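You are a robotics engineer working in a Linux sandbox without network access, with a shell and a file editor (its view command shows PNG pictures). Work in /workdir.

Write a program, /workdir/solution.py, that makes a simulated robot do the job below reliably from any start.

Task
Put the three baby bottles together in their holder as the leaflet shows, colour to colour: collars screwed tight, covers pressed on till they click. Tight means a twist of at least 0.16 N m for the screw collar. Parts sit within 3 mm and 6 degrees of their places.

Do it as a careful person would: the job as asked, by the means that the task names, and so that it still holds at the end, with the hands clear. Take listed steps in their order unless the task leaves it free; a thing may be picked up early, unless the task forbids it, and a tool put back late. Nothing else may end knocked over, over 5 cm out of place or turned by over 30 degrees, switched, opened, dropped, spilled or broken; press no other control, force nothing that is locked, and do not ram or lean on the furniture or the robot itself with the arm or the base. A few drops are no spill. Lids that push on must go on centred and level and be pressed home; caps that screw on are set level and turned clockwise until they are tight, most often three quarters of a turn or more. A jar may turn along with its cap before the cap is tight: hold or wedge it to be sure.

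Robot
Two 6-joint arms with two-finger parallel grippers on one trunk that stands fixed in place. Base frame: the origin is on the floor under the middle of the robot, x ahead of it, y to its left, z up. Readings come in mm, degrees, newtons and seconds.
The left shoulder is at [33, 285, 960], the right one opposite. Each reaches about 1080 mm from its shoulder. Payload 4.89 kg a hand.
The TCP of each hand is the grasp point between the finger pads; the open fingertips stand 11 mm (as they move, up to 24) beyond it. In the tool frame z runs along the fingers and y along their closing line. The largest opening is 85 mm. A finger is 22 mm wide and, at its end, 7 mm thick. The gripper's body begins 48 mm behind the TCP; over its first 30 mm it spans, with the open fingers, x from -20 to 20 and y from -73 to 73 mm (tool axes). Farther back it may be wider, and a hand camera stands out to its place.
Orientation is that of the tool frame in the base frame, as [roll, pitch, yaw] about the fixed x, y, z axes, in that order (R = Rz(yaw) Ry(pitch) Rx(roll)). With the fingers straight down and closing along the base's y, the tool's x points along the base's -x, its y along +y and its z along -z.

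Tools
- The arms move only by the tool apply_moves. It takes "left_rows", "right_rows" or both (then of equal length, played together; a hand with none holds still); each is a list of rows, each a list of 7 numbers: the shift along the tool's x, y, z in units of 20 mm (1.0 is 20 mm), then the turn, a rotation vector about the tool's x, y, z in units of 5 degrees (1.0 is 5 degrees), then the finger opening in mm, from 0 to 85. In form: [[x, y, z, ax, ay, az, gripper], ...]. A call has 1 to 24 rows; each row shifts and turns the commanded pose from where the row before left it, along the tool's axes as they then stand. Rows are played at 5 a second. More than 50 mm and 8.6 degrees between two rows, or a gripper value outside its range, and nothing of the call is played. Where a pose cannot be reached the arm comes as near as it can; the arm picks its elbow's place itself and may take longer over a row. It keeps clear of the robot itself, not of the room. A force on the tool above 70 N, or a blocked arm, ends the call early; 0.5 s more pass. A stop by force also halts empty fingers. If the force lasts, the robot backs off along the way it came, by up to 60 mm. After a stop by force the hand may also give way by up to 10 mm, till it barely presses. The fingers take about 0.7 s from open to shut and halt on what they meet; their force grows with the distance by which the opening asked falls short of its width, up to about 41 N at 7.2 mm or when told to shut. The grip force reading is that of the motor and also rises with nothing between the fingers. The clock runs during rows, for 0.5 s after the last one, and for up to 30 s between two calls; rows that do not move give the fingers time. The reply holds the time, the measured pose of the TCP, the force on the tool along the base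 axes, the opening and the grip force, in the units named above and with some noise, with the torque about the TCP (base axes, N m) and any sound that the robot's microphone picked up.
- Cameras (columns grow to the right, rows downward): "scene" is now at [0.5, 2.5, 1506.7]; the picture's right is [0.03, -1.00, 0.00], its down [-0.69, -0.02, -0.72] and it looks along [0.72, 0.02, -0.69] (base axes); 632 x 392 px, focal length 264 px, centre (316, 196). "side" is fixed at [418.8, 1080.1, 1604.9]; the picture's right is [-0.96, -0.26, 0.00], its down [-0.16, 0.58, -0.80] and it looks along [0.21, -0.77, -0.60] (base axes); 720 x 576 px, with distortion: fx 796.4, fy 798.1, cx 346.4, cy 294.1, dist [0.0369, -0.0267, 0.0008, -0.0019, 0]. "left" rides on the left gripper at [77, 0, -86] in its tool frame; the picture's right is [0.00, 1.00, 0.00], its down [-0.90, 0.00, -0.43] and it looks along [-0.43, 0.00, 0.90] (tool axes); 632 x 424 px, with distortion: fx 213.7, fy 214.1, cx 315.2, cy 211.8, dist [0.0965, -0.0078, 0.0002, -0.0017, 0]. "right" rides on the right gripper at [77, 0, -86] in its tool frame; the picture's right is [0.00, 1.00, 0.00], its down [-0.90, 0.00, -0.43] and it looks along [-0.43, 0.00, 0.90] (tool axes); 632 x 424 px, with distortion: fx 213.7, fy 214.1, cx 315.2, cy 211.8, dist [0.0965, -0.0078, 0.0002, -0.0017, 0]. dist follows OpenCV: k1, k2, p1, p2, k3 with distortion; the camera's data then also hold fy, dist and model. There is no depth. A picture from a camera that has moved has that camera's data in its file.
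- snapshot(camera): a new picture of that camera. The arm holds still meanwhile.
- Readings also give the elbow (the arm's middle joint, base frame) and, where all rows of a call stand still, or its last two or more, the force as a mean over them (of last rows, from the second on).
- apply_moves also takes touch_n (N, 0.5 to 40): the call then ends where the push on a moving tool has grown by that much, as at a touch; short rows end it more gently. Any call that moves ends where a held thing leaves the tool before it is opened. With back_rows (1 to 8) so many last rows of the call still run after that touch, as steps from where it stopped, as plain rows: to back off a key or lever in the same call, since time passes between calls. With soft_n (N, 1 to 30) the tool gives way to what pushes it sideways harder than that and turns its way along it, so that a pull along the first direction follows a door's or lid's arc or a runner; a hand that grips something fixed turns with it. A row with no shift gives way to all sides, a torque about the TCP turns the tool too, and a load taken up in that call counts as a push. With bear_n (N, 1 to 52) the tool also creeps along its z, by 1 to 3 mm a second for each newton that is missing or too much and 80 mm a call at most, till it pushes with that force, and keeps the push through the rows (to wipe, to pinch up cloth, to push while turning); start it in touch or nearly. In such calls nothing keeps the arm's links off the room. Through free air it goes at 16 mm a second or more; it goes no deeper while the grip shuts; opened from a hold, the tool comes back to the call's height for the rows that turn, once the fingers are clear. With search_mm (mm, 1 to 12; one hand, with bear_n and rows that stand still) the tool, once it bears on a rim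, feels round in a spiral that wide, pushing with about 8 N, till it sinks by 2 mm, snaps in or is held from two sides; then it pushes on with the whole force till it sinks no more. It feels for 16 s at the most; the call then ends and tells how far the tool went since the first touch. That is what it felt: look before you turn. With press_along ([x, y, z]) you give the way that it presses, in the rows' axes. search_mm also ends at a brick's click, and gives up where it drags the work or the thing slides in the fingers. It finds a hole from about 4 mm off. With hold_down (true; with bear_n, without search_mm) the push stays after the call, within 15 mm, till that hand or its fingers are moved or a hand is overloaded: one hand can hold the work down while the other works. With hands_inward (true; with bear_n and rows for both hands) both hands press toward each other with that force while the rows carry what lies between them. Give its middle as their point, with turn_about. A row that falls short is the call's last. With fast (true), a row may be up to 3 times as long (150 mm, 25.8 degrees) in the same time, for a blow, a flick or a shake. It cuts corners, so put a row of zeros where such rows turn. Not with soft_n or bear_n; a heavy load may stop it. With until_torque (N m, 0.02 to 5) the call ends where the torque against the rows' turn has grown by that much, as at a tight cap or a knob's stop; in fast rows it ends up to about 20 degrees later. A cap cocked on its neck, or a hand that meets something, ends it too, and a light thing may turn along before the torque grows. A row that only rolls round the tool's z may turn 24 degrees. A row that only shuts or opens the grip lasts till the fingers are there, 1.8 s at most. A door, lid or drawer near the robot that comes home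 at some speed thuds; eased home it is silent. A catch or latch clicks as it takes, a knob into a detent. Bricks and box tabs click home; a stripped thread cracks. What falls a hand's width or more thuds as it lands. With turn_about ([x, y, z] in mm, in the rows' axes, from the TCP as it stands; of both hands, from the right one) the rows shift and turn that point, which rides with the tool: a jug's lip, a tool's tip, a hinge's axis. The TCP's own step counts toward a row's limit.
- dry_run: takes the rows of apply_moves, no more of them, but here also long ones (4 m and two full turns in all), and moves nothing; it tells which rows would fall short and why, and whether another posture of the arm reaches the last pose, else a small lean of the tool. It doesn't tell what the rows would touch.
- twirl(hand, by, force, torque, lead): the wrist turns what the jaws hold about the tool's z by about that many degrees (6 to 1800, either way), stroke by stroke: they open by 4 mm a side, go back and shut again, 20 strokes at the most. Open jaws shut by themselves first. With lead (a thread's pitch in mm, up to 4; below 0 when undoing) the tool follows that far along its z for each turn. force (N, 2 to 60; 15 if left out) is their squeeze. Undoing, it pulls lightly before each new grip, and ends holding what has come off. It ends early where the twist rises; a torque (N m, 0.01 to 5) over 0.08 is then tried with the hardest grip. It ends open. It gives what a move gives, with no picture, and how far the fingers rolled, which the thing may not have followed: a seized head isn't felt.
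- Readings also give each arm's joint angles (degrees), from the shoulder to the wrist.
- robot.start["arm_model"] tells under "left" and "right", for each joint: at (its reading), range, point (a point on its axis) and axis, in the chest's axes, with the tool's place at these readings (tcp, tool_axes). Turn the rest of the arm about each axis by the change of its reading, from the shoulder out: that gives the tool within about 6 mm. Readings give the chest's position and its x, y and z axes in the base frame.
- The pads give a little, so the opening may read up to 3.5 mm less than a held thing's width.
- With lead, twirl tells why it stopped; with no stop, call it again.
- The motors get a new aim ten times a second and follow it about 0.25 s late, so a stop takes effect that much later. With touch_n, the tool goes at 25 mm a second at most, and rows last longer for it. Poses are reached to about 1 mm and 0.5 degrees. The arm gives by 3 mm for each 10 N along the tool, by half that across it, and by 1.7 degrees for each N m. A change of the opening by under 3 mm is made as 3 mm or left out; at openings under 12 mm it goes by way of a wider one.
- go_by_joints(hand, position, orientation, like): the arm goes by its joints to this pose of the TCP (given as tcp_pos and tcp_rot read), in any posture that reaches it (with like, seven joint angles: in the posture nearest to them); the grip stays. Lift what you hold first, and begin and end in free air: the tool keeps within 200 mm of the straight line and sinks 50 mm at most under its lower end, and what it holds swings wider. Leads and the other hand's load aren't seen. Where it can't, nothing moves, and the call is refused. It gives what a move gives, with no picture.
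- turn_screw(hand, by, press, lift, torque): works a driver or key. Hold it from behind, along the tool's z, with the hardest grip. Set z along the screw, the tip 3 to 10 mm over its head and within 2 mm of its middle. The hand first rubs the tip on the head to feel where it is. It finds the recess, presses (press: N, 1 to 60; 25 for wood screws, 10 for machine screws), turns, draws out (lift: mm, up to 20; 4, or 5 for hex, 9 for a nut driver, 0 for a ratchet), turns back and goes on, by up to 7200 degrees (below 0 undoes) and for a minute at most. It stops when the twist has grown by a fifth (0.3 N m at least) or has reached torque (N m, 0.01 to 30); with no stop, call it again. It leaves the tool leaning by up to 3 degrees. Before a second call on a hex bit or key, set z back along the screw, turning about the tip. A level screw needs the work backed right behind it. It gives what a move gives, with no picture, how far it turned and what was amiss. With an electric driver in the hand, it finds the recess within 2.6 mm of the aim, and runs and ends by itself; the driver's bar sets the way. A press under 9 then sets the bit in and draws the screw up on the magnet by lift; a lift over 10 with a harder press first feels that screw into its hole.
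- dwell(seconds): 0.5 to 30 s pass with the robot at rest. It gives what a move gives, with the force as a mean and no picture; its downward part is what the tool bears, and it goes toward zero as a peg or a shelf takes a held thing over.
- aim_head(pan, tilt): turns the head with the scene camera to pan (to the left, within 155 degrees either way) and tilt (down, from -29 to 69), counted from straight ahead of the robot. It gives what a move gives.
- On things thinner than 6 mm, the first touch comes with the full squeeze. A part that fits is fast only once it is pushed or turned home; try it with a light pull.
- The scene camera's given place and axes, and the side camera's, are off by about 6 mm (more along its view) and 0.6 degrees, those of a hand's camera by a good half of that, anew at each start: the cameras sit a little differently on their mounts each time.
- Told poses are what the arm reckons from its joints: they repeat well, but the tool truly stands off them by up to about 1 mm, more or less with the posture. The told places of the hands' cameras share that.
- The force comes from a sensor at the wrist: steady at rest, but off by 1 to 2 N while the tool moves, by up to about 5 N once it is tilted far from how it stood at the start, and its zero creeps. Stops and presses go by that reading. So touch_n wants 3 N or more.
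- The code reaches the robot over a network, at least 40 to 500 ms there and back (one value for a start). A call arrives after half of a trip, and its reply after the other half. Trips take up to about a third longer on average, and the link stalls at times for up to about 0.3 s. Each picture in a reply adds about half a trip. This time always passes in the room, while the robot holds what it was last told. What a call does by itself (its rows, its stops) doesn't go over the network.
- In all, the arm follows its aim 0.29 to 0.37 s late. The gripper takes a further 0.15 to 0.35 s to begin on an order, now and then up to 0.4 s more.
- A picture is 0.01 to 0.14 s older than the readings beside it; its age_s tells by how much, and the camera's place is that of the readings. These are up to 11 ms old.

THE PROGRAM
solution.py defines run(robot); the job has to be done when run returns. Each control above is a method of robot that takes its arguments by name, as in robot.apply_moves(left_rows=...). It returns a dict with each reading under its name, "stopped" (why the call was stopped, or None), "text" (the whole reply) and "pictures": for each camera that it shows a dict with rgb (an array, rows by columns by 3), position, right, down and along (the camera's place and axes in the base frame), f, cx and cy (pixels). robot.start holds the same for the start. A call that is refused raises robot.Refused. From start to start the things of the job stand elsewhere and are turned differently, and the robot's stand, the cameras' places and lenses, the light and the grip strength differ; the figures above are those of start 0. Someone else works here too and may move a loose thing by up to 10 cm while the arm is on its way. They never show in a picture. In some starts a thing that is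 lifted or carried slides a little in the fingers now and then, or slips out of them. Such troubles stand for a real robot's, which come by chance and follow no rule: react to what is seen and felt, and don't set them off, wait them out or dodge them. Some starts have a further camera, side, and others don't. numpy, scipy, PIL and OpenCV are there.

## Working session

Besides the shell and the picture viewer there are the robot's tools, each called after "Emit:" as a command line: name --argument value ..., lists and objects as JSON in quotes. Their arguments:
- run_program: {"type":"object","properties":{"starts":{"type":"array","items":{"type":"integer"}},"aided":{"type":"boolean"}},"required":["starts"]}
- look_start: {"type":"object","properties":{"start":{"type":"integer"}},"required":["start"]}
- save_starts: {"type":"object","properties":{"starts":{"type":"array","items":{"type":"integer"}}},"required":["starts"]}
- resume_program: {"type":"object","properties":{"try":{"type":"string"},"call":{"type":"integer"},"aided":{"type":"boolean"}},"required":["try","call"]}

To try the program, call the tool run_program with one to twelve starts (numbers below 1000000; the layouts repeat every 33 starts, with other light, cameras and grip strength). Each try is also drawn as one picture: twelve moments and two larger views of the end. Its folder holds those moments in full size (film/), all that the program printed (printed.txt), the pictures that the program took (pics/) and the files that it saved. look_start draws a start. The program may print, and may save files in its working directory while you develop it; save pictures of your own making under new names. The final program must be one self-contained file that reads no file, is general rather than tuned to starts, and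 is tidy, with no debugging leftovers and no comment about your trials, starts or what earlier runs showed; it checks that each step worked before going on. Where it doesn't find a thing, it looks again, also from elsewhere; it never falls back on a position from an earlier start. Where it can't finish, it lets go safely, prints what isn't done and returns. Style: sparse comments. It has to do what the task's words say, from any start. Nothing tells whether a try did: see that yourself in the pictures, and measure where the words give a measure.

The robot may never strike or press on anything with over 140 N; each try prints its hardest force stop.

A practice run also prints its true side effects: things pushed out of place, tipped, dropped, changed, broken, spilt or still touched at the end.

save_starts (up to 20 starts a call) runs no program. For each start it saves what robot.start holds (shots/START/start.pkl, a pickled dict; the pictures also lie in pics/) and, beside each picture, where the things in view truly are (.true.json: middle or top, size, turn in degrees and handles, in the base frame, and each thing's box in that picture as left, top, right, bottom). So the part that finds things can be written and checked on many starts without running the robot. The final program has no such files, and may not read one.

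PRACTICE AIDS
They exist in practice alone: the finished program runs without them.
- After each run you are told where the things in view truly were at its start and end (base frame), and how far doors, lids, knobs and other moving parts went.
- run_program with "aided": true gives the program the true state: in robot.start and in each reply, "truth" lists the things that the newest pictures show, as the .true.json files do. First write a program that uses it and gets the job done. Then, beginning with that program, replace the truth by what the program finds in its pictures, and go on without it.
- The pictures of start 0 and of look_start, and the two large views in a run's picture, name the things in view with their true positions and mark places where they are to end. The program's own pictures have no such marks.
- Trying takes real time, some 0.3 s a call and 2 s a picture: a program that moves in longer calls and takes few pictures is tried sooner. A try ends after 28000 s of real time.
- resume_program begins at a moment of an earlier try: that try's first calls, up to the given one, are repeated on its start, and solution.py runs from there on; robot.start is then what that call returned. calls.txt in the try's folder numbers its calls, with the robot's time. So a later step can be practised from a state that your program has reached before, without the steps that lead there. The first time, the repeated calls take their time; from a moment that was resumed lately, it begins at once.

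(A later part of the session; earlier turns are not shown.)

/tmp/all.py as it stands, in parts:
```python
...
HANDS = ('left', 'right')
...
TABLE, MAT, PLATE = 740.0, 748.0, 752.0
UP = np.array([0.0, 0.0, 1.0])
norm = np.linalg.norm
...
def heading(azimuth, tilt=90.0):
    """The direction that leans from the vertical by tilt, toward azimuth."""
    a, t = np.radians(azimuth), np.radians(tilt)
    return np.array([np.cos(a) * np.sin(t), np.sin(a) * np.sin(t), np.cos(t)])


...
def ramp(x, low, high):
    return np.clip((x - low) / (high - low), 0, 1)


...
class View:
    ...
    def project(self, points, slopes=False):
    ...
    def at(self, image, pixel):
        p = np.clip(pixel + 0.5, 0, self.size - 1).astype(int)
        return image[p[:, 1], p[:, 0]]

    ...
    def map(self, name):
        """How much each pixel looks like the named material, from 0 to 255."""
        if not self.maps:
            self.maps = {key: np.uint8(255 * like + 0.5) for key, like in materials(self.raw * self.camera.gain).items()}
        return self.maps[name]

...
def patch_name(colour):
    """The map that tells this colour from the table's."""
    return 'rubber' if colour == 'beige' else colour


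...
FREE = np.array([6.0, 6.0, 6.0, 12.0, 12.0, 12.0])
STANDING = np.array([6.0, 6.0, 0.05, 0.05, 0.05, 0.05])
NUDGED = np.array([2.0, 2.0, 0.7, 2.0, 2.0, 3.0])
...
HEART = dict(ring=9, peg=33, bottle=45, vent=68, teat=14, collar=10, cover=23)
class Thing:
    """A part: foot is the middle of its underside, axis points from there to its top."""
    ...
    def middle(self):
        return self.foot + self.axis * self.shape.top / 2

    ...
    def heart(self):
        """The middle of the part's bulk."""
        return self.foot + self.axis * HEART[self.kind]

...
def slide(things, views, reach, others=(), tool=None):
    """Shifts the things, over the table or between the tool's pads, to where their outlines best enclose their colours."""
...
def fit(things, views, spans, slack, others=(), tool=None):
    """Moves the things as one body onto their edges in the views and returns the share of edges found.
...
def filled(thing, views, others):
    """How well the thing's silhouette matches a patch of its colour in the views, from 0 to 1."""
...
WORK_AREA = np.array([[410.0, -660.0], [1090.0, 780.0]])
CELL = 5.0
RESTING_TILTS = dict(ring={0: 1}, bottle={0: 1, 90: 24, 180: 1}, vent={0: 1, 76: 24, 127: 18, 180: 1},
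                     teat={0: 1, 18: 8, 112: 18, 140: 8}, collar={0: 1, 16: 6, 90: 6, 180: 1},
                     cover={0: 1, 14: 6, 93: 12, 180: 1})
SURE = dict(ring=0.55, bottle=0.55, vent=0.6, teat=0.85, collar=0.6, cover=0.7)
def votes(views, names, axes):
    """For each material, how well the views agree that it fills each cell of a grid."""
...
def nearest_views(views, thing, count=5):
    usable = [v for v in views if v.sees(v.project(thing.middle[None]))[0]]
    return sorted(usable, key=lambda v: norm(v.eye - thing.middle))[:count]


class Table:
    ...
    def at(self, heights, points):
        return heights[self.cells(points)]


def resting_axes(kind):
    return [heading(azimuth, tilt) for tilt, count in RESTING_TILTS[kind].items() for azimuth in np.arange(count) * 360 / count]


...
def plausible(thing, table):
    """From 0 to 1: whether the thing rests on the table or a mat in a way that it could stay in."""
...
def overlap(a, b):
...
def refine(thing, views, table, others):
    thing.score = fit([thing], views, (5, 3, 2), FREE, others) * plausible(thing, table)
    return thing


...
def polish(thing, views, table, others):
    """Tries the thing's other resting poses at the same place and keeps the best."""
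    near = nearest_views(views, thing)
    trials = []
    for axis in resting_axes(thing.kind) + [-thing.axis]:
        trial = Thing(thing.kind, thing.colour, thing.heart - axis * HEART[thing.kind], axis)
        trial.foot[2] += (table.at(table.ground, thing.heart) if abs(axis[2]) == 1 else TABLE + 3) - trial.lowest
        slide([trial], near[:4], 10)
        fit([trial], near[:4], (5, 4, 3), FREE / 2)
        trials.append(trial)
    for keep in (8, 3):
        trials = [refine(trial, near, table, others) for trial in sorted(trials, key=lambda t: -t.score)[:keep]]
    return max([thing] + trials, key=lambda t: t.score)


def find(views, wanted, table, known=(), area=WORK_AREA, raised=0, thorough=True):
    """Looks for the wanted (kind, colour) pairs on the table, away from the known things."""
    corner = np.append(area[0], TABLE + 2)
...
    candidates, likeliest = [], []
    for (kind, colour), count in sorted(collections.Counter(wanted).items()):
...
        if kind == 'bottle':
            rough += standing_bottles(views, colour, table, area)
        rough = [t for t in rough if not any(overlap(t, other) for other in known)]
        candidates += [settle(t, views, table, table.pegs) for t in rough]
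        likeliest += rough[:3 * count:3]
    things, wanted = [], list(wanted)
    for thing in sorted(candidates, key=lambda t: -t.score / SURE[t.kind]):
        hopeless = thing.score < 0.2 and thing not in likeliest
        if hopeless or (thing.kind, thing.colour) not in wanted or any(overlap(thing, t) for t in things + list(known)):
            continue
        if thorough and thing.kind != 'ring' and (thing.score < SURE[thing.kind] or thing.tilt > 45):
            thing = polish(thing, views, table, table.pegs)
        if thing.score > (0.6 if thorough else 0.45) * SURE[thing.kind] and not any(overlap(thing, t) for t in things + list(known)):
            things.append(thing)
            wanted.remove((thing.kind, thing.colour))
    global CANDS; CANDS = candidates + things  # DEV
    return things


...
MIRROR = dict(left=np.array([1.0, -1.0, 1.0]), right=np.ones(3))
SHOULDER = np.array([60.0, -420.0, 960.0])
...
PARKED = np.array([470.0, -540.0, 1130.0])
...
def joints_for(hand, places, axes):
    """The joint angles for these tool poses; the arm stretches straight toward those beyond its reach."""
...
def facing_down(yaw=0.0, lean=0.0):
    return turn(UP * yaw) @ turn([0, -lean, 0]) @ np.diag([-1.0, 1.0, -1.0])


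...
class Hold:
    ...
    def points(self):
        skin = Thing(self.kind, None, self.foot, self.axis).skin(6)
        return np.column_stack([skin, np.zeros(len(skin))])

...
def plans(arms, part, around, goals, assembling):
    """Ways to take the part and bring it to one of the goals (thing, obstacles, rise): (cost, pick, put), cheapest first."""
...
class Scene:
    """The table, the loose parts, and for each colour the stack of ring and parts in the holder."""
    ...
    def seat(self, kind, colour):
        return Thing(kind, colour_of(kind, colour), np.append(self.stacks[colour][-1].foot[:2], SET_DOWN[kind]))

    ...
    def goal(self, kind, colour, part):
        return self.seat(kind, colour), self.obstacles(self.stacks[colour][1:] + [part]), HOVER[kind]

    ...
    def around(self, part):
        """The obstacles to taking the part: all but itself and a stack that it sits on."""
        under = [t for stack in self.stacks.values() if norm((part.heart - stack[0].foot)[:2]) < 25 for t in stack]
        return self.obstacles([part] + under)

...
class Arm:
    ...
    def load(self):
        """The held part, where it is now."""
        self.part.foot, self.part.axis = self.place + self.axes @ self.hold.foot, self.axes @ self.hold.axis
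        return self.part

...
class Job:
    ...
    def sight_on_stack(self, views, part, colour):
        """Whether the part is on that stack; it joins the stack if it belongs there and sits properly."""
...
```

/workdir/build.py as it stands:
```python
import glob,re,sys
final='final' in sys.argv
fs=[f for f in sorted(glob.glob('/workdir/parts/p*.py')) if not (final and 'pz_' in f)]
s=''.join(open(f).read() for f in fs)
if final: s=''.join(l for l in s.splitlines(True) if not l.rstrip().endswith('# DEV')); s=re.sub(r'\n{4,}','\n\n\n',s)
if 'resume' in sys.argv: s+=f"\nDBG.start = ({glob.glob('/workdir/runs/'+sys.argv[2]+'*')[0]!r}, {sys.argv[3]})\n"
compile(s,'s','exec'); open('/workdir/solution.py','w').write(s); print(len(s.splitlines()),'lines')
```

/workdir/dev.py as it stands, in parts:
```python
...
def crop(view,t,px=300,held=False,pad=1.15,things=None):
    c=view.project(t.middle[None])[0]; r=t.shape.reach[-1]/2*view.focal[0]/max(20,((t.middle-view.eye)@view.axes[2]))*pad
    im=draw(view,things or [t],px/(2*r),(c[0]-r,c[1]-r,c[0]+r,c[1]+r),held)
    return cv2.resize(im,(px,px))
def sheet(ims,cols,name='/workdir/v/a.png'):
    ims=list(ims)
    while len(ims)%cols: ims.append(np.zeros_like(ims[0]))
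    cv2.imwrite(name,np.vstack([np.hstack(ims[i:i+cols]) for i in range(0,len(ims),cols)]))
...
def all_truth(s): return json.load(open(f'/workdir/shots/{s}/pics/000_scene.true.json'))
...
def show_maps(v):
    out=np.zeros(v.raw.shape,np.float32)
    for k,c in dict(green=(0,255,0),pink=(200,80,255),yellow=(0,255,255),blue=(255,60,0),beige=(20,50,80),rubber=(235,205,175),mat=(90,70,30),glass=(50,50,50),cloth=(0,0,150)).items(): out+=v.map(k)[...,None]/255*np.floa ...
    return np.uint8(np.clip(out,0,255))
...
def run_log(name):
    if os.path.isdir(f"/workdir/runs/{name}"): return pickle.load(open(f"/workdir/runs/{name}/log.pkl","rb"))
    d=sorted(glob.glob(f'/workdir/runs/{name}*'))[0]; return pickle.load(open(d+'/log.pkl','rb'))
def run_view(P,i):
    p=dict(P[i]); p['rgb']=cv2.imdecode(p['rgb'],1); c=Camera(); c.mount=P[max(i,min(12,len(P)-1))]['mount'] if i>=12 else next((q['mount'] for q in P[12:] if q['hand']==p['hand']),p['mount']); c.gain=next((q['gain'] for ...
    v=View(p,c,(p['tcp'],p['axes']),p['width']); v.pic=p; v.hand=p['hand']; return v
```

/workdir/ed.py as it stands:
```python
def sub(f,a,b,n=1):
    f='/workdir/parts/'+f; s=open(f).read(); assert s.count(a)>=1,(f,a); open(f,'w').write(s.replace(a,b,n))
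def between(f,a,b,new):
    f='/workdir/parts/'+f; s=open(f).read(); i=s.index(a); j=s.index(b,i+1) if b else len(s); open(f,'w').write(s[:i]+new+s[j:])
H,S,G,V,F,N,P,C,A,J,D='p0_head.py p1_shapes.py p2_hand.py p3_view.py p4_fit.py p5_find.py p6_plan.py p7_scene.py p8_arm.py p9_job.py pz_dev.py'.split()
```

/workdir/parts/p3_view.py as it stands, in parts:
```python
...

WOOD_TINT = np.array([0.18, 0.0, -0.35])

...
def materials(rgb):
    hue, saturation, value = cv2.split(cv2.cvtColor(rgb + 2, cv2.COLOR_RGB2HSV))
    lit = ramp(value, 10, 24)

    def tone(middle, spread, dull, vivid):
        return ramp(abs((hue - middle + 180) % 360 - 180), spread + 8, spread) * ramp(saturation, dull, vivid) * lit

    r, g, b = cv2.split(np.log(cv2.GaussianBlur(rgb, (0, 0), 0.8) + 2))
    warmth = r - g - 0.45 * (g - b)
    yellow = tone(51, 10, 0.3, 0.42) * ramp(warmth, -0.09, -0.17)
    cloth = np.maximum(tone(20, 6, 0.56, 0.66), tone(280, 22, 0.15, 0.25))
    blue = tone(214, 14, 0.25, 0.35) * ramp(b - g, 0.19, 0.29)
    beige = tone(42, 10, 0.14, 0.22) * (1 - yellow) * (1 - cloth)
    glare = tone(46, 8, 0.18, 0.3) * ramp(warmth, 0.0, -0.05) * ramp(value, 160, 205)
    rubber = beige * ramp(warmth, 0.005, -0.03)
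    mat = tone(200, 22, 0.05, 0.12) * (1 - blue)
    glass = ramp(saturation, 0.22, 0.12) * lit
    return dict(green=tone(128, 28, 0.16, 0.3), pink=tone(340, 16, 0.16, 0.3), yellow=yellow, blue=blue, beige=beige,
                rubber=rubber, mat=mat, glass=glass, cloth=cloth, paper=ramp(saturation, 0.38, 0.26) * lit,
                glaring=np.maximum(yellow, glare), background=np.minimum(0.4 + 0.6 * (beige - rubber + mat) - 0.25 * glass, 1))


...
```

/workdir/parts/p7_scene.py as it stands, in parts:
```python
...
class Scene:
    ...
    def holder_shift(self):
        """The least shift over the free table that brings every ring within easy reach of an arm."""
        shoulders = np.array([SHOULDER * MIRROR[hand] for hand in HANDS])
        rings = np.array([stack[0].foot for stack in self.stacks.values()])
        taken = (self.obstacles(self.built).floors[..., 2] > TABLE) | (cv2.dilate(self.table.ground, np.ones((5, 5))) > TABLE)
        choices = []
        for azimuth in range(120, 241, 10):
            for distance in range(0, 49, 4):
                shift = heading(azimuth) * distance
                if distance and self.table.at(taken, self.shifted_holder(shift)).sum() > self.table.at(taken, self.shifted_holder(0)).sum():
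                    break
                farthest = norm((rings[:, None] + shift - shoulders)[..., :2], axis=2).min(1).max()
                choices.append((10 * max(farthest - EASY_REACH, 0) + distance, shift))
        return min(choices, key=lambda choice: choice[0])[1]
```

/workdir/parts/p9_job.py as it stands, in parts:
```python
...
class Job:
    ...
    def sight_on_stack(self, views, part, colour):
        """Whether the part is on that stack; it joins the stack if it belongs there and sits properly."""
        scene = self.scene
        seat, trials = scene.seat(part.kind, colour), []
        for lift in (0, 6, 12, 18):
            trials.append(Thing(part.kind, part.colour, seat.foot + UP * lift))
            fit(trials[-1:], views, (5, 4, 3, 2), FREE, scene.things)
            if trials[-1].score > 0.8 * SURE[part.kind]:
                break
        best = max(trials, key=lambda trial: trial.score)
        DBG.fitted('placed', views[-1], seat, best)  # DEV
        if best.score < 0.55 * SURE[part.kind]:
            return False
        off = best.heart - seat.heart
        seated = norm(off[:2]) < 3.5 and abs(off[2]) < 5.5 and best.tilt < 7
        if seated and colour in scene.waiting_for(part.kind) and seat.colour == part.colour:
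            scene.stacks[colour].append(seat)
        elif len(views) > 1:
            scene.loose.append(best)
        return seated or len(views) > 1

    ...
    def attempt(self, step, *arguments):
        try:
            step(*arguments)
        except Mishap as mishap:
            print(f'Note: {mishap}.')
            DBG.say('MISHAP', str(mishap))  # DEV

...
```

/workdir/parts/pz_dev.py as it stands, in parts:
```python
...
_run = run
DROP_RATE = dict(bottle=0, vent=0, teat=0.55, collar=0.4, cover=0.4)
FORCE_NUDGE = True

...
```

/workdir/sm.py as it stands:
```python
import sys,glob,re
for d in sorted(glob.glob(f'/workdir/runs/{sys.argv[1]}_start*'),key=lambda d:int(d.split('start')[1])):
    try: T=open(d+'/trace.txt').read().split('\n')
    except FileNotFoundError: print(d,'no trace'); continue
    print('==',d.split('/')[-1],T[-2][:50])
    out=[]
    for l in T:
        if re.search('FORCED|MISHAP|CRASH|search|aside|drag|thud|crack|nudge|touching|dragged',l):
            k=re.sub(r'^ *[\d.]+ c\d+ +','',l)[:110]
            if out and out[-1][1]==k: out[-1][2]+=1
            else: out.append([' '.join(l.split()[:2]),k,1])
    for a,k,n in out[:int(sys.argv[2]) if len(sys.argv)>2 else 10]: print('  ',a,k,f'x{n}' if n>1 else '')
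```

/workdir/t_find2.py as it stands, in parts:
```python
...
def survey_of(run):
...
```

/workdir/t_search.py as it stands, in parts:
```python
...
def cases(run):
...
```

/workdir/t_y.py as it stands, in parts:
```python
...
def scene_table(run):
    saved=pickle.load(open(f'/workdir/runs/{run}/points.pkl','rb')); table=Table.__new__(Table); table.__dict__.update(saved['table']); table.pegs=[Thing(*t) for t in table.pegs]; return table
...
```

```bash
cd /workdir && cat > t_y3.py <<'EOF'
import dev; from dev import *
from t_search import cases
for run,n,V,table,things,th,t in cases('023_start1'):
    if n!=65: continue
    area=np.clip(th.heart[:2]+[[-220],[220]],*WORK_AREA)
    f=find(V,[(th.kind,th.colour)],table,things[:-1]+table.pegs,area,raised=10)[0]
    print(th.middle,th.tilt,th.axis,f.middle,t)
    near=nearest_views(V,f)
    for axis in resting_axes('teat')[9:27]:
        trial = Thing(f.kind, f.colour, f.heart - axis * HEART[f.kind], axis)
        trial.foot[2] += TABLE + 3 - trial.lowest; a=trial.middle
        slide([trial], near, 10); b=trial.middle; fit([trial], near, (5,4, 3), FREE / 2); s0=trial.score
        refine(trial,near,table,table.pegs)
        print(axis,b-a,round(s0,2),trial.middle,round(trial.tilt),round(trial.score,2),plausible(trial,table))
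EOF
python t_y3.py
```

```text
[714.44 -74.37 756.71] 99.37041929782758 [-0.44 -0.88 -0.16] [716.47 -68.28 764.56] {'name': 'rubber teat', 'centre': [714.0, -75.0, 756.0], 'size': [38.0, 38.0, 40.0], 'yaw': 2.0, 'tilt': 99, 'foot_top_z': [730.0, 782.0]}
[ 0.93  0.   -0.37] [0. 4. 0.] 0.46 [724.37 -66.63 756.07] 97 0.35 0.75
[ 0.87  0.32 -0.37] [4. 0. 0.] 0.45 [724.58 -68.03 755.01] 110 0.44 1.0
[ 0.71  0.6  -0.37] [-2. -6.  0.] 0.28 [720.19 -72.38 750.66] 106 0.25 0.75
[ 0.46  0.8  -0.37] [4. 4. 0.] 0.39 [720.62 -62.32 753.64] 116 0.41 1.0
[ 0.16  0.91 -0.37] [4. 0. 0.] 0.33 [720.61 -66.27 749.74] 106 0.23 0.6261886761995612
[-0.16  0.91 -0.37] [6. 2. 0.] 0.39 [718.86 -63.31 753.82] 121 0.41 1.0
[-0.46  0.8  -0.37] [-4.  0.  0.] 0.44 [710.57 -63.47 752.48] 118 0.42 1.0
[-0.71  0.6  -0.37] [-4.  2.  0.] 0.46 [711.81 -63.44 750.2 ] 127 0.2 0.4463471236324495
[-0.87  0.32 -0.37] [-6.  2.  0.] 0.32 [707.22 -65.77 757.87] 111 0.32 1.0
[-0.93  0.   -0.37] [-8.  0.  0.] 0.37 [706.29 -72.45 750.86] 127 0.23 0.524091198128815
[-0.87 -0.32 -0.37] [-2. -6.  0.] 0.38 [710.37 -77.94 751.73] 105 0.45 1.0
[-0.71 -0.6  -0.37] [-6.  0.  0.] 0.45 [707.88 -74.51 755.03] 101 0.48 1.0
[-0.46 -0.8  -0.37] [-4.  0.  0.] 0.77 [714.43 -74.37 756.75] 99 0.86 1.0
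[-0.16 -0.91 -0.37] [-4.  0.  0.] 0.46 [713.7  -75.01 757.33] 101 0.48 1.0
[ 0.16 -0.91 -0.37] [ 2. -8.  0.] 0.38 [718.32 -83.16 752.08] 112 0.29 0.75
[ 0.46 -0.8  -0.37] [2. 2. 0.] 0.42 [722.99 -74.41 753.31] 104 0.32 0.75
[ 0.71 -0.6  -0.37] [2. 2. 0.] 0.48 [724.8  -71.15 758.34] 107 0.5 1.0
[ 0.87 -0.32 -0.37] [2. 2. 0.] 0.51 [725.32 -69.84 756.75] 101 0.4 0.75
```

```bash
cd /workdir && for v in "FREE / 2" "np.array([4,4,2,20,20,20.])" "np.array([4,4,2,40,40,40.])"; do for sp in "(5, 4, 3)" "(6, 5, 4, 3, 3)"; do cat > t_y3.py <<EOF
import dev; from dev import *
from t_search import cases
want={('023_start1',65),('026_start43',43),('026_start43',47),('026_start45',51),('026_start46',78),('023_start1',71),('025_start42',52)}
out=[]
for r in sorted({w[0] for w in want}):
  for run,n,V,table,things,th,t in cases(r):
    if (run,n) not in want: continue
    rng=np.random.default_rng(0); ok=0; tot=0
    best=None
    for az in range(0,360,10):
        ax=heading(az,t['tilt']); x=Thing('teat','beige',t['centre']-ax*19.8,ax); fit([x],V,(3,3,2,2),FREE,table.pegs)
        if best is None or x.score>best.score: best=x
    az0=np.degrees(np.arctan2(best.axis[1],best.axis[0]))
    for k in range(24):
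        axis=heading(az0+rng.uniform(-25,25),112); heart=best.heart+rng.normal(0,4,3)
        trial = Thing('teat','beige', heart - axis * 14, axis); trial.foot[2] += TABLE + 3 - trial.lowest
        slide([trial], V, 10); fit([trial], V, $sp, $v); refine(trial,V,table,table.pegs)
        ok+=trial.score>0.9*best.score
    out.append(int(ok))
print("$v $sp",out,sum(out))
EOF
python t_y3.py; done; done
```

```text
FREE / 2 (5, 4, 3) [3, 22, 18, 9, 13, 0, 13] 78
FREE / 2 (6, 5, 4, 3, 3) [15, 23, 18, 17, 17, 12, 18] 120
np.array([4,4,2,20,20,20.]) (5, 4, 3) [5, 23, 18, 11, 13, 0, 14] 84
np.array([4,4,2,20,20,20.]) (6, 5, 4, 3, 3) [17, 24, 19, 21, 17, 14, 19] 131
np.array([4,4,2,40,40,40.]) (5, 4, 3) [4, 23, 18, 10, 13, 0, 14] 82
np.array([4,4,2,40,40,40.]) (6, 5, 4, 3, 3) [17, 23, 20, 20, 18, 14, 19] 131
```

```bash
cd /workdir && sed -i 's/^print(.*/print(sys.argv[1:],out,sum(out))/; s/slide(\[trial\], V, 10); fit(\[trial\], V, .*); refine/(slide([trial], V, 10) if sys.argv[2]=="s" else 0); fit([trial], V, eval(sys.argv[1]), np.array([4,4,2,20,20,20.])); refine/' t_y3.py && for sp in "(6,5,4,3,3)" "(6,6,5,5,4,4,3,3)" "(9,7,6,5,4,3,3)" "(6,6,6,4,4)"; do python t_y3.py $sp s & python t_y3.py $sp n; wait; done
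```

```text
['(6,5,4,3,3)', 'n'] [16, 23, 12, 18, 18, 8, 18] 113
['(6,5,4,3,3)', 's'] [17, 24, 19, 21, 17, 14, 19] 131
['(6,6,5,5,4,4,3,3)', 'n'] [21, 24, 16, 23, 21, 14, 22] 141
['(6,6,5,5,4,4,3,3)', 's'] [22, 24, 23, 24, 23, 21, 20] 157
['(9,7,6,5,4,3,3)', 'n'] [23, 24, 19, 24, 22, 16, 23] 151
['(9,7,6,5,4,3,3)', 's'] [23, 24, 24, 24, 24, 24, 22] 165
['(6,6,6,4,4)', 'n'] [20, 24, 14, 22, 21, 14, 21] 136
['(6,6,6,4,4)', 's'] [21, 24, 23, 23, 21, 18, 20] 150
```

```bash
cd /workdir && python - <<'EOF'
from ed import *
sub(N,"teat={0: 1, 18: 8, 112: 18, 140: 8}","teat={0: 1, 18: 8, 112: 12, 140: 6}")
sub(N,"""        fit([trial], near[:4], (5, 4, 3), FREE / 2)
        trials.append(trial)
    for keep in (8, 3):
        trials = [refine(trial, near, table, others) for trial in sorted(trials, key=lambda t: -t.score)[:keep]]
    return max([thing] + trials, key=lambda t: t.score)
""","""        fit([trial], near[:4], (9, 7, 6, 5, 4, 3), TUMBLED)
        trials.append(trial)
    best = sorted(trials, key=lambda t: -t.score)[:6]
    return max([thing] + [refine(trial, near, table, others) for trial in best], key=lambda t: t.score)
""")
sub(F,"STANDING = np","TUMBLED = np.array([4.0, 4.0, 2.0, 20.0, 20.0, 20.0])\nSTANDING = np")
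sub(N,"""        if thing.score > (0.6 if thorough else 0.45) * SURE[thing.kind] and not any(overlap(thing, t) for t in things + list(known)):
""","""        others = things + list(known)
        if thing.score < (0.6 if thorough else 0.45) * SURE[thing.kind] or any(overlap(thing, t) for t in others):
            continue
        if thing.score > 0.9 * SURE[thing.kind] or not thorough or filled(thing, nearest_views(views, thing), others) > 0.2:
""")
EOF
cat > t_y4.py <<'EOF'
import dev; from dev import *
from t_find2 import survey_of
V,table,things,T,C=survey_of('026_start44')
for c in C:
    if c.kind=='teat': print(c.middle,round(c.tilt),round(c.score,2))
x=Thing('teat','beige',[493,-320,765-20]); near=nearest_views(V,x,6)
y=polish(x,V,table,table.pegs); print(y.middle,y.tilt,y.score,filled(y,near,[]),table.at(table.inland,y.heart),table.at(table.fixed,y.heart),table.at(table.ground,y.heart))
sheet([crop(v,y,200,pad=2.5) for v in near]+[cv2.resize(cv2.getRectSubPix(show_maps(v),(100,100),tuple(v.project(x.middle[None])[0])),(200,200)) for v in near],len(near))
EOF
python t_y4.py
```

```text
[ 598.32 -289.2   766.15] 9 0.82
[ 664.63 -193.94  766.31] 13 0.69
[ 661.14 -191.17  766.59] 14 0.67
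[ 599.73 -298.35  752.9 ] 121 0.43
[ 591.97 -290.05  754.06] 114 0.53
[ 669.51 -181.94  750.  ] 120 0.47
[ 600.27 -290.29  767.8 ] 0 1.12
[ 896.74 -374.25  752.86] 111 0.2
[ 886.78 -400.19  749.38] 113 0.33
[ 665.28 -190.63  767.79] 1 1.09
[ 907.63 -372.1   753.4 ] 111 0.27
[ 873.45 -395.21  754.05] 108 0.27
[716.51 -76.23 754.11] 134 0.27
[761.53 -33.7  757.32] 103 0.23
[767.04 -44.44 750.82] 118 0.29
[693.87 -46.45 757.64] 115 0.21
[740.1  -44.34 758.15] 104 0.26
[673.47 412.13 753.52] 113 0.16
[728.27 -29.68 763.31] 141 0.16
[730.33 -66.93 772.22] 32 0.18
[713.55 -34.49 755.02] 111 0.15
[749.8  -23.19 751.38] 114 0.26
[750.01 -26.32 754.88] 113 0.17
[726.04 -43.2  755.92] 118 0.21
[744.27 -87.11 751.83] 108 0.34
[ 900.67 -383.87  762.4 ] 4 0.28
[ 568.13 -181.84  766.87] 18 0.1
[674.37 400.4  751.92] 111 0.22
[716.36 -78.2  756.28] 124 0.23
[883.88 437.06 771.26] 14 0.15
[868.49 441.26 754.81] 105 0.32
[652.99 417.4  755.31] 112 0.17
[657.14 416.18 760.79] 145 0.3
[ 566.08 -170.36  769.83] 17 0.19
[740.83 -57.86 763.04] 2 0.27
[897.21 452.01 755.2 ] 112 0.31
[752.68 -35.19 762.81] 0 0.15
[673.72 417.13 758.01] 137 0.17
[723.11 -78.17 762.19] 1 0.28
[ 566.63 -184.69  757.79] 0 0.11
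[685.38 428.03 762.8 ] 0 0.14
[ 897.94 -386.37  764.49] 4 0.29
[ 600.27 -290.29  767.8 ] 0 1.12
[ 665.28 -190.63  767.79] 1 1.09
[ 492.7  -318.41  765.02] 17.87481177708568 0.9894675459618796 0.24502138067335977 38.0 740.0 740.0
```

View /workdir/v/a.png

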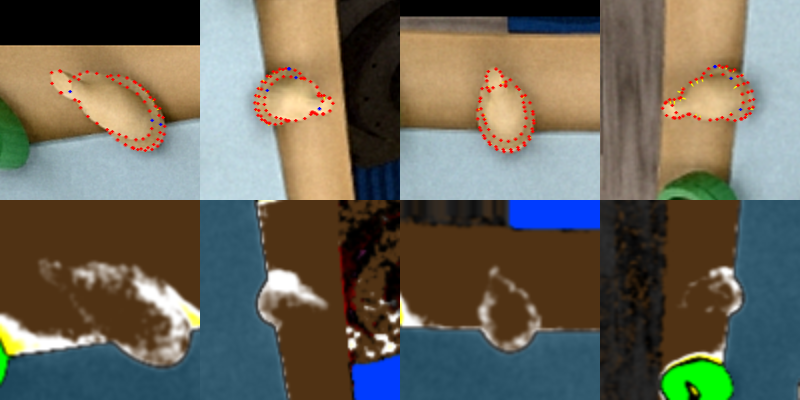

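```bash
cd /workdir && cat > t_y4.py <<'EOF'
import dev; from dev import *
L,P=run_log('026_start44'); ims=[]
for i in (6,8,10,7):
    v=run_view(P,i); rgb=v.raw*v.camera.gain
    r,g,b=cv2.split(np.log(cv2.GaussianBlur(rgb,(0,0),0.8)+2)); w=r-g-0.45*(g-b)
    ims+=[np.ascontiguousarray(v.pic['rgb'][:,:,::-1]),cv2.applyColorMap(np.uint8(255*ramp(w,-0.08,0.10)),cv2.COLORMAP_JET)]
sheet(ims[:6],2)
EOF
python t_y4.py
```

```text
(no output)
```

View /workdir/v/a.png

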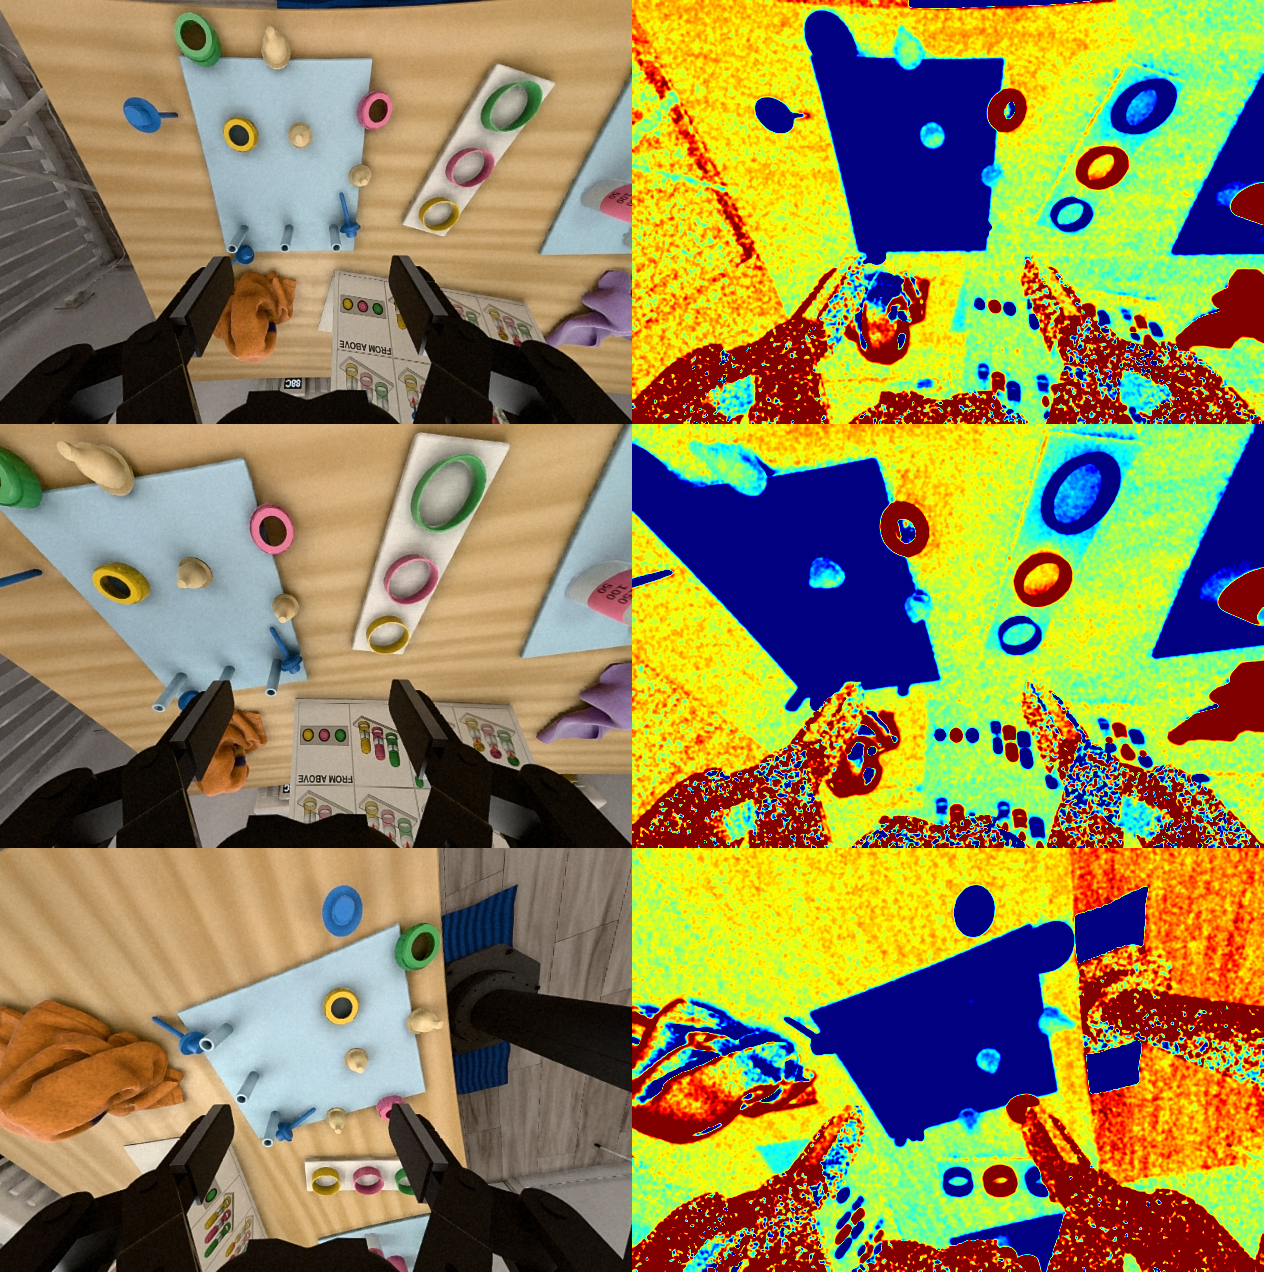

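```bash
cd /workdir && python - <<'EOF'
from ed import *
sub(V,"""    rubber = beige * ramp(warmth, 0.005, -0.03)
""","""    wood = beige * ramp(saturation, 0.3, 0.38) * ramp(abs(warmth - 0.035), 0.05, 0.035)
    wood_warmth = (cv2.blur(wood * warmth, (141, 141)) + 0.02 * WOOD_WARMTH) / (cv2.blur(wood, (141, 141)) + 0.02)
    rubber = beige * ramp(wood_warmth - warmth, 0.015, 0.045)
""")
sub(V,"WOOD_TINT = np.array([0.18, 0.0, -0.35])","WOOD_TINT, WOOD_WARMTH = np.array([0.18, 0.0, -0.35]), 0.0225")
sub(J,"""        for lift in (0, 6, 12, 18):
            trials.append(Thing(part.kind, part.colour, seat.foot + UP * lift))
            fit(trials[-1:], views, (5, 4, 3, 2), FREE, scene.things)
""","""        askew = itertools.product((3, 14), [heading(azimuth, 25) for azimuth in range(0, 360, 45)] if len(views) > 1 else [])
        for lift, axis in [(lift, UP) for lift in (0, 6, 12, 18)] + list(askew):
            trials.append(Thing(part.kind, part.colour, seat.foot + UP * lift, axis))
            fit(trials[-1:], views, (5, 4, 3, 2) if axis is UP else (8, 6, 5, 4, 3, 2), FREE, scene.things)
""")
EOF
(python t_search.py 0 2 > /tmp/a0 & python t_search.py 1 2 > /tmp/a1; wait); cat /tmp/a0 /tmp/a1 | sort -k3,3 -s | cut -c1-170 | grep "BAD\|PHANT\|f0.[012]"; cat /tmp/a0 /tmp/a1 | wc -l
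```

```text
026_start44 36 bottle [698.0, 398.0, 799.0] 0 [-0.  1.  0.] t0 s0.60 f0.26 
026_start37 94 collar [714.0, 31.0, 854.0] 0 BAD
026_start45 109 cover [541.0, 285.0, 771.0] 0 [-1. -4. -2.] t0 s0.93 f0.96 BAD
025_start41 67 teat [765.0, 71.0, 772.0] 0 [  5.  -5. -10.] t6 s0.54 f0.39 BAD PHANTOM [ 687. -152.  770.] s0.73 f0.78
025_start42 76 teat [780.0, 183.0, 752.0] 113 [-0. -0.  1.] t114 s1.03 f0.50  PHANTOM [958.  93. 756.] s0.52 f0.29
025_start42 135 teat [908.0, 151.0, 766.0] 28 [ 20.   4. -12.] t110 s0.64 f0.32 BAD
026_start44 82 teat [682.0, -296.0, 768.0] 0 [-1.  2. -1.] t1 s1.10 f0.69  PHANTOM [ 493. -318.  765.] s0.96 f0.53
026_start46 78 teat [829.0, -25.0, 752.0] 113 [ 1. -1.  1.] t114 s0.98 f0.53  PHANTOM [985.  94. 768.] s0.52 f0.29
023_start7 43 vent [877.0, -292.0, 761.0] 77 BAD
101
```

```bash
cd /workdir && (python t_find2.py 0 2 > /tmp/b0 & python t_find2.py 1 2 > /tmp/b1; wait); cat /tmp/b0 /tmp/b1 | cut -c1-200
```

```text
022_start0 18 15 low 0.66 []
022_start5 18 15 low 0.92 []
022_start7 18 15 low 0.94 []
023_start1 18 15 low 0.84 []
023_start13 18 15 low 0.96 []
023_start4 18 15 low 1.00 []
024_start15 18 15 low 0.88 []
024_start17 18 15 low 0.84 []
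024_start19 18 15 low 1.08 []
025_start33 18 15 low 0.98 []
025_start38 17 15 low 0.96 [('bottle', [754.0, 399.0, 799.0], 0, array([ -82., -110.,    0.]), 0, np.float64(0.53))]
025_start41 18 15 low 0.79 []
026_start34 18 15 low 1.03 []
026_start43 18 15 low 1.10 []
026_start45 18 15 low 1.10 []
022_start4 18 15 low 1.01 []
022_start6 18 15 low 0.90 []
022_start9 18 15 low 0.98 []
023_start12 18 15 low 1.13 []
023_start14 18 15 low 1.10 []
023_start7 18 15 low 0.95 []
024_start16 18 15 low 0.88 []
024_start18 18 15 low 0.97 []
024_start36 18 15 low 1.02 []
025_start35 18 15 low 1.08 []
025_start39 18 15 low 1.04 []
025_start42 18 15 low 0.99 []
026_start37 18 15 low 1.03 []
026_start44 18 15 low 1.08 []
026_start46 18 15 low 1.01 []
```

```bash
cd /workdir && cat > t_y4.py <<'EOF'
import dev; from dev import *
from t_find2 import survey_of
V,table,things,T,C=survey_of('025_start38')
for c in C:
    if c.kind=='bottle' and norm(c.middle[:2]-[754,399])<40: print(c.colour,c.middle,round(c.tilt),round(c.score,2),round(filled(c,nearest_views(V,c),things),2))
print([(t.kind,round(t.score,2),round(filled(t,nearest_views(V,t),[o for o in things if o is not t]),2)) for t in things if t.kind!='ring'])
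EOF
python t_y4.py; python sm.py 023 6 | grep -A7 "start7"; sed -n '/^def find/,/^def calibrate/p' parts/p5_find.py
```

```text
yellow [755.32 400.87 799.91] 1 0.45 0.14
yellow [755.27 400.88 799.92] 1 0.45 0.14
[('vent', np.float64(0.82), np.float64(0.87)), ('collar', np.float64(0.81), np.float64(0.82)), ('collar', np.float64(0.81), np.float64(0.78)), ('vent', np.float64(0.8), np.float64(0.77)), ('teat', np.float64(1.1), np.float64(0.93)), ('teat', np.float64(1.09), np.float64(0.87)), ('vent', np.float64(0.76), np.float64(0.77)), ('collar', np.float64(0.75), np.float64(0.89)), ('bottle', np.float64(0.65), np.float64(0.2)), ('cover', np.float64(0.81), np.float64(0.94)), ('cover', np.float64(0.81), np.float64(0.9)), ('cover', np.float64(0.8), np.float64(0.94)), ('teat', np.float64(0.91), np.float64(0.72)), ('bottle', np.float64(0.53), np.float64(0.23))]
== 023_start7 1243.0 c587 END real 832.27 cpu 102.40
   44.8 c26 drag [-31.2  18.    0. ] right 0.77 
   110.5 c46 plan aside <pink bottle [979.1 198.2 766.4] t90 s0.61> left 75 2.68 1.11 <pink bottle [666.  158.  766.9] t90  
   185.9 c78 search 1 [<pink bottle [658.  163.2 764.8] t90 s0.59>] 
   316.1 c146 plan aside <blue vent [983.3 -20.  773.1] t127 s0.72> right 90 4.16 1.00 <blue vent [ 666.  -434.   753.7] t77 
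   384.9 c174 search 1 [] 
   434.7 c200 search hunt [] 
== 023_start12 1096.5 c463 END real 700.25 cpu 64.13
def find(views, wanted, table, known=(), area=WORK_AREA, raised=0, thorough=True):
    """Looks for the wanted (kind, colour) pairs on the table, away from the known things."""
    corner = np.append(area[0], TABLE + 2)
    share = votes(views, sorted({patch_name(colour) for _, colour in wanted}), [np.arange(a, b, CELL) for a, b in zip(corner, np.append(area[1], TABLE + 115))])
    candidates, likeliest = [], []
    for (kind, colour), count in sorted(collections.Counter(wanted).items()):
        rough = guesses(kind, colour, share[patch_name(colour)], corner, count + (6 if kind == 'teat' else 4), table, raised)
        if kind == 'bottle':
            rough += standing_bottles(views, colour, table, area)
        rough = [t for t in rough if not any(overlap(t, other) for other in known)]
        candidates += [settle(t, views, table, table.pegs) for t in rough]
        likeliest += rough[:3 * count:3]
    things, wanted = [], list(wanted)
    for thing in sorted(candidates, key=lambda t: -t.score / SURE[t.kind]):
        hopeless = thing.score < 0.2 and thing not in likeliest
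        if hopeless or (thing.kind, thing.colour) not in wanted or any(overlap(thing, t) for t in things + list(known)):
            continue
        if thorough and thing.kind != 'ring' and (thing.score < SURE[thing.kind] or thing.tilt > 45):
            thing = polish(thing, views, table, table.pegs)
        others = things + list(known)
        if thing.score < (0.6 if thorough else 0.45) * SURE[thing.kind] or any(overlap(thing, t) for t in others):
            continue
        if thing.score > 0.9 * SURE[thing.kind] or not thorough or filled(thing, nearest_views(views, thing), others) > 0.2:
            things.append(thing)
            wanted.remove((thing.kind, thing.colour))
    global CANDS; CANDS = candidates + things  # DEV
    return things


def calibrate(things, views, table, spans):
```

```bash
cd /workdir && python - <<'EOF'
from ed import *
sub(N,"""        if thing.score > 0.9 * SURE[thing.kind] or not thorough or filled(thing, nearest_views(views, thing), others) > 0.2:
""","""        doubtful = thorough and thing.score < 0.9 * SURE[thing.kind]
        if not doubtful or filled(thing, nearest_views(views, thing), others) > (0.05 if thing.kind == 'bottle' else 0.2):
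""")
sub(N,"""    share = votes(views, sorted({patch_name(colour) for _, colour in wanted}), [np.arange(a, b, CELL) for a, b in zip(corner, np.append(area[1], TABLE + 115))])
""","""    axes = [np.arange(low, high, CELL) for low, high in zip(corner, np.append(area[1], TABLE + 115))]
    share = votes(views, sorted({patch_name(colour) for _, colour in wanted}), axes)
""")
EOF
cat map.py | head -40; cat > t_y5.py <<'EOF'
import dev; from dev import *
from t_y import scene_table
run='026_start37'; L,P=run_log(run); V=[run_view(P,i) for i in range(90,94)]
saved=pickle.load(open(f'/workdir/runs/{run}/points.pkl','rb')); k=max(k for k in saved if k!='table' and k<=512); p=saved[k]
scene=Scene(scene_table(run),[]); scene.stacks={c:[Thing(*t) for t in s] for c,s in p['stacks'].items()}
job=Job.__new__(Job); job.scene=scene
part=Thing('cover','pink',[0,0,0]); print(job.sight_on_stack(V,part,'pink'),[(t.middle,t.tilt,t.score) for t in scene.loose],[t for t in P[93]['truth'] if t['name']=='teat cover'])
class FA:
    def __init__(s,h): s.hand=h; s.failures=collections.Counter(); s.joints=joints_for(h,PARKED*MIRROR[h],facing_down())
arms=[FA(h) for h in HANDS]; part=scene.loose[0]
c,pick,put=next(plans(arms,part,scene.around(part),[scene.goal('cover','pink',part)],True)); print(c,pick.arm.hand,pick.hold.slant,pick.axes)
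EOF
python t_y5.py; python t_find2.py 0 1 025_start38
```

```text
import dev; from dev import *
# map.py run time : scene as last logged before that time
def scene_at(run,t):
    d=sorted(glob.glob(f'/workdir/runs/{run}*'))[0]; L,P=pickle.load(open(d+'/log.pkl','rb')); sv=pickle.load(open(d+'/points.pkl','rb'))
    tab=Table.__new__(Table); tab.__dict__.update(sv['table']); tab.pegs=[Thing(*x) for x in tab.pegs]
    p=sv[max(k for k in sv if k!='table' and k<=t)]
    sc=Scene(tab,[Thing(*x) for x in p['loose']]); sc.stacks={c:[Thing(*x) for x in s] for c,s in p['stacks'].items()}
    return sc,L,P
class FakeArm:
    def __init__(s,h): s.hand=h; s.joints=joints_for(h,PARKED*MIRROR[h],facing_down()); s.failures=collections.Counter(); s.place=PARKED*MIRROR[h]
ARMS=[FakeArm(h) for h in HANDS]
def plot(sc,name='v/a.png',extra=()):
    o=sc.obstacles(); h=np.maximum(o.heights,o.ground); im=cv2.applyColorMap(np.uint8(np.clip((h-738)*2,0,255)),cv2.COLORMAP_TURBO); im[sc.table.inland==0]//=2
    for p in extra: im[Table.cells(p)]=255
    cv2.imwrite(name,cv2.resize(im[10:420,40:800][::-1,::-1],None,fx=1.6,fy=1.6,interpolation=cv2.INTER_NEAREST))
if __name__=='__main__':
    sc,L,P=scene_at(sys.argv[1],int(sys.argv[2])); plot(sc)
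    for t in sc.loose: print(t.kind,t.middle.round(),t.axis.round(2)) if t.kind==sys.argv[3] else 0
True [(array([699.95,  32.63, 881.35]), 29.01240459479999, np.float64(0.6008810721981789))] [{'name': 'teat cover', 'centre': [800.0, 29.0, 880.0], 'size': [50.0, 50.0, 46.0], 'yaw': -100.0, 'tilt': 0, 'foot_top_z': [857.0, 903.0]}, {'name': 'teat cover', 'centre': [699.0, 32.0, 881.0], 'size': [50.0, 50.0, 46.0], 'yaw': 126.0, 'tilt': 29, 'foot_top_z': [844.0, 918.0]}, {'name': 'teat cover', 'centre': [628.0, 32.0, 880.0], 'size': [50.0, 50.0, 46.0], 'yaw': 36.0, 'tilt': 0, 'foot_top_z': [857.0, 903.0]}]
2.7884582015847643 left 0 [[-0.87  0.13  0.48]
 [ 0.11  0.99 -0.06]
 [-0.48  0.   -0.87]]
025_start38 18 15 low 0.82 []
```

```bash
cd /workdir && ls shots | sort -n | tr '\n' ' '; cat > t_y6.py <<'EOF'
import dev; from dev import *
sh=np.array([SHOULDER*MIRROR[h] for h in HANDS]); out=[]
for s in sorted(map(int,os.listdir('shots'))):
    T=all_truth(s); T=T if isinstance(T,list) else T.get('things',T)
    h=[t for t in T if t['name']=='bottle holder']
    if not h: continue
    rings=np.array([np.array(h[0]['centre'])+heading(h[0]['yaw'])*86*k for k in (-1,0,1)])
    out.append((s,int(norm((rings[:,None]-sh)[...,:2],axis=2).min(1).max())))
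print(out)
EOF
python t_y6.py; grep -h " drag " runs/02*/trace.txt | cut -c1-80
```

```text
0 1 2 3 4 5 6 7 8 9 10 11 12 13 14 15 16 17 18 19 [(0, 891), (1, 798), (2, 871), (3, 802), (4, 836), (5, 745), (6, 735), (7, 917), (8, 837), (9, 784), (10, 829), (11, 768), (12, 816), (13, 838), (14, 805), (15, 782), (16, 812), (17, 805), (18, 909), (19, 743)]
  42.9 c26 drag [-4.   6.9  0. ] left 0.78
  45.0 c26 drag [-27.7  16.    0. ] right 0.77
  44.8 c26 drag [-31.2  18.    0. ] right 0.77
  53.6 c26 drag [-24.2  14.    0. ] left 0.77
  43.0 c26 drag [-7.7  9.2  0. ] left 0.79
```

```bash
cd /workdir && python - <<'EOF'
from ed import *
sub(C,"range(0, 49, 4)","range(0, 45, 4)")
sub(J,"        except Mishap as mishap:\n            print","        except (Mishap, ValueError) as mishap:\n            print")
sub(D,"DROP_RATE = dict(bottle=0, vent=0, teat=0.55, collar=0.4, cover=0.4)\nFORCE_NUDGE = True","DROP_RATE = dict(bottle=0.2, vent=0.2, teat=0.4, collar=0.25, cover=0.25)\nFORCE_NUDGE = False")
EOF
rm -rf parts_027; cp -r parts parts_027; python build.py
```

```text
2082 lines
```

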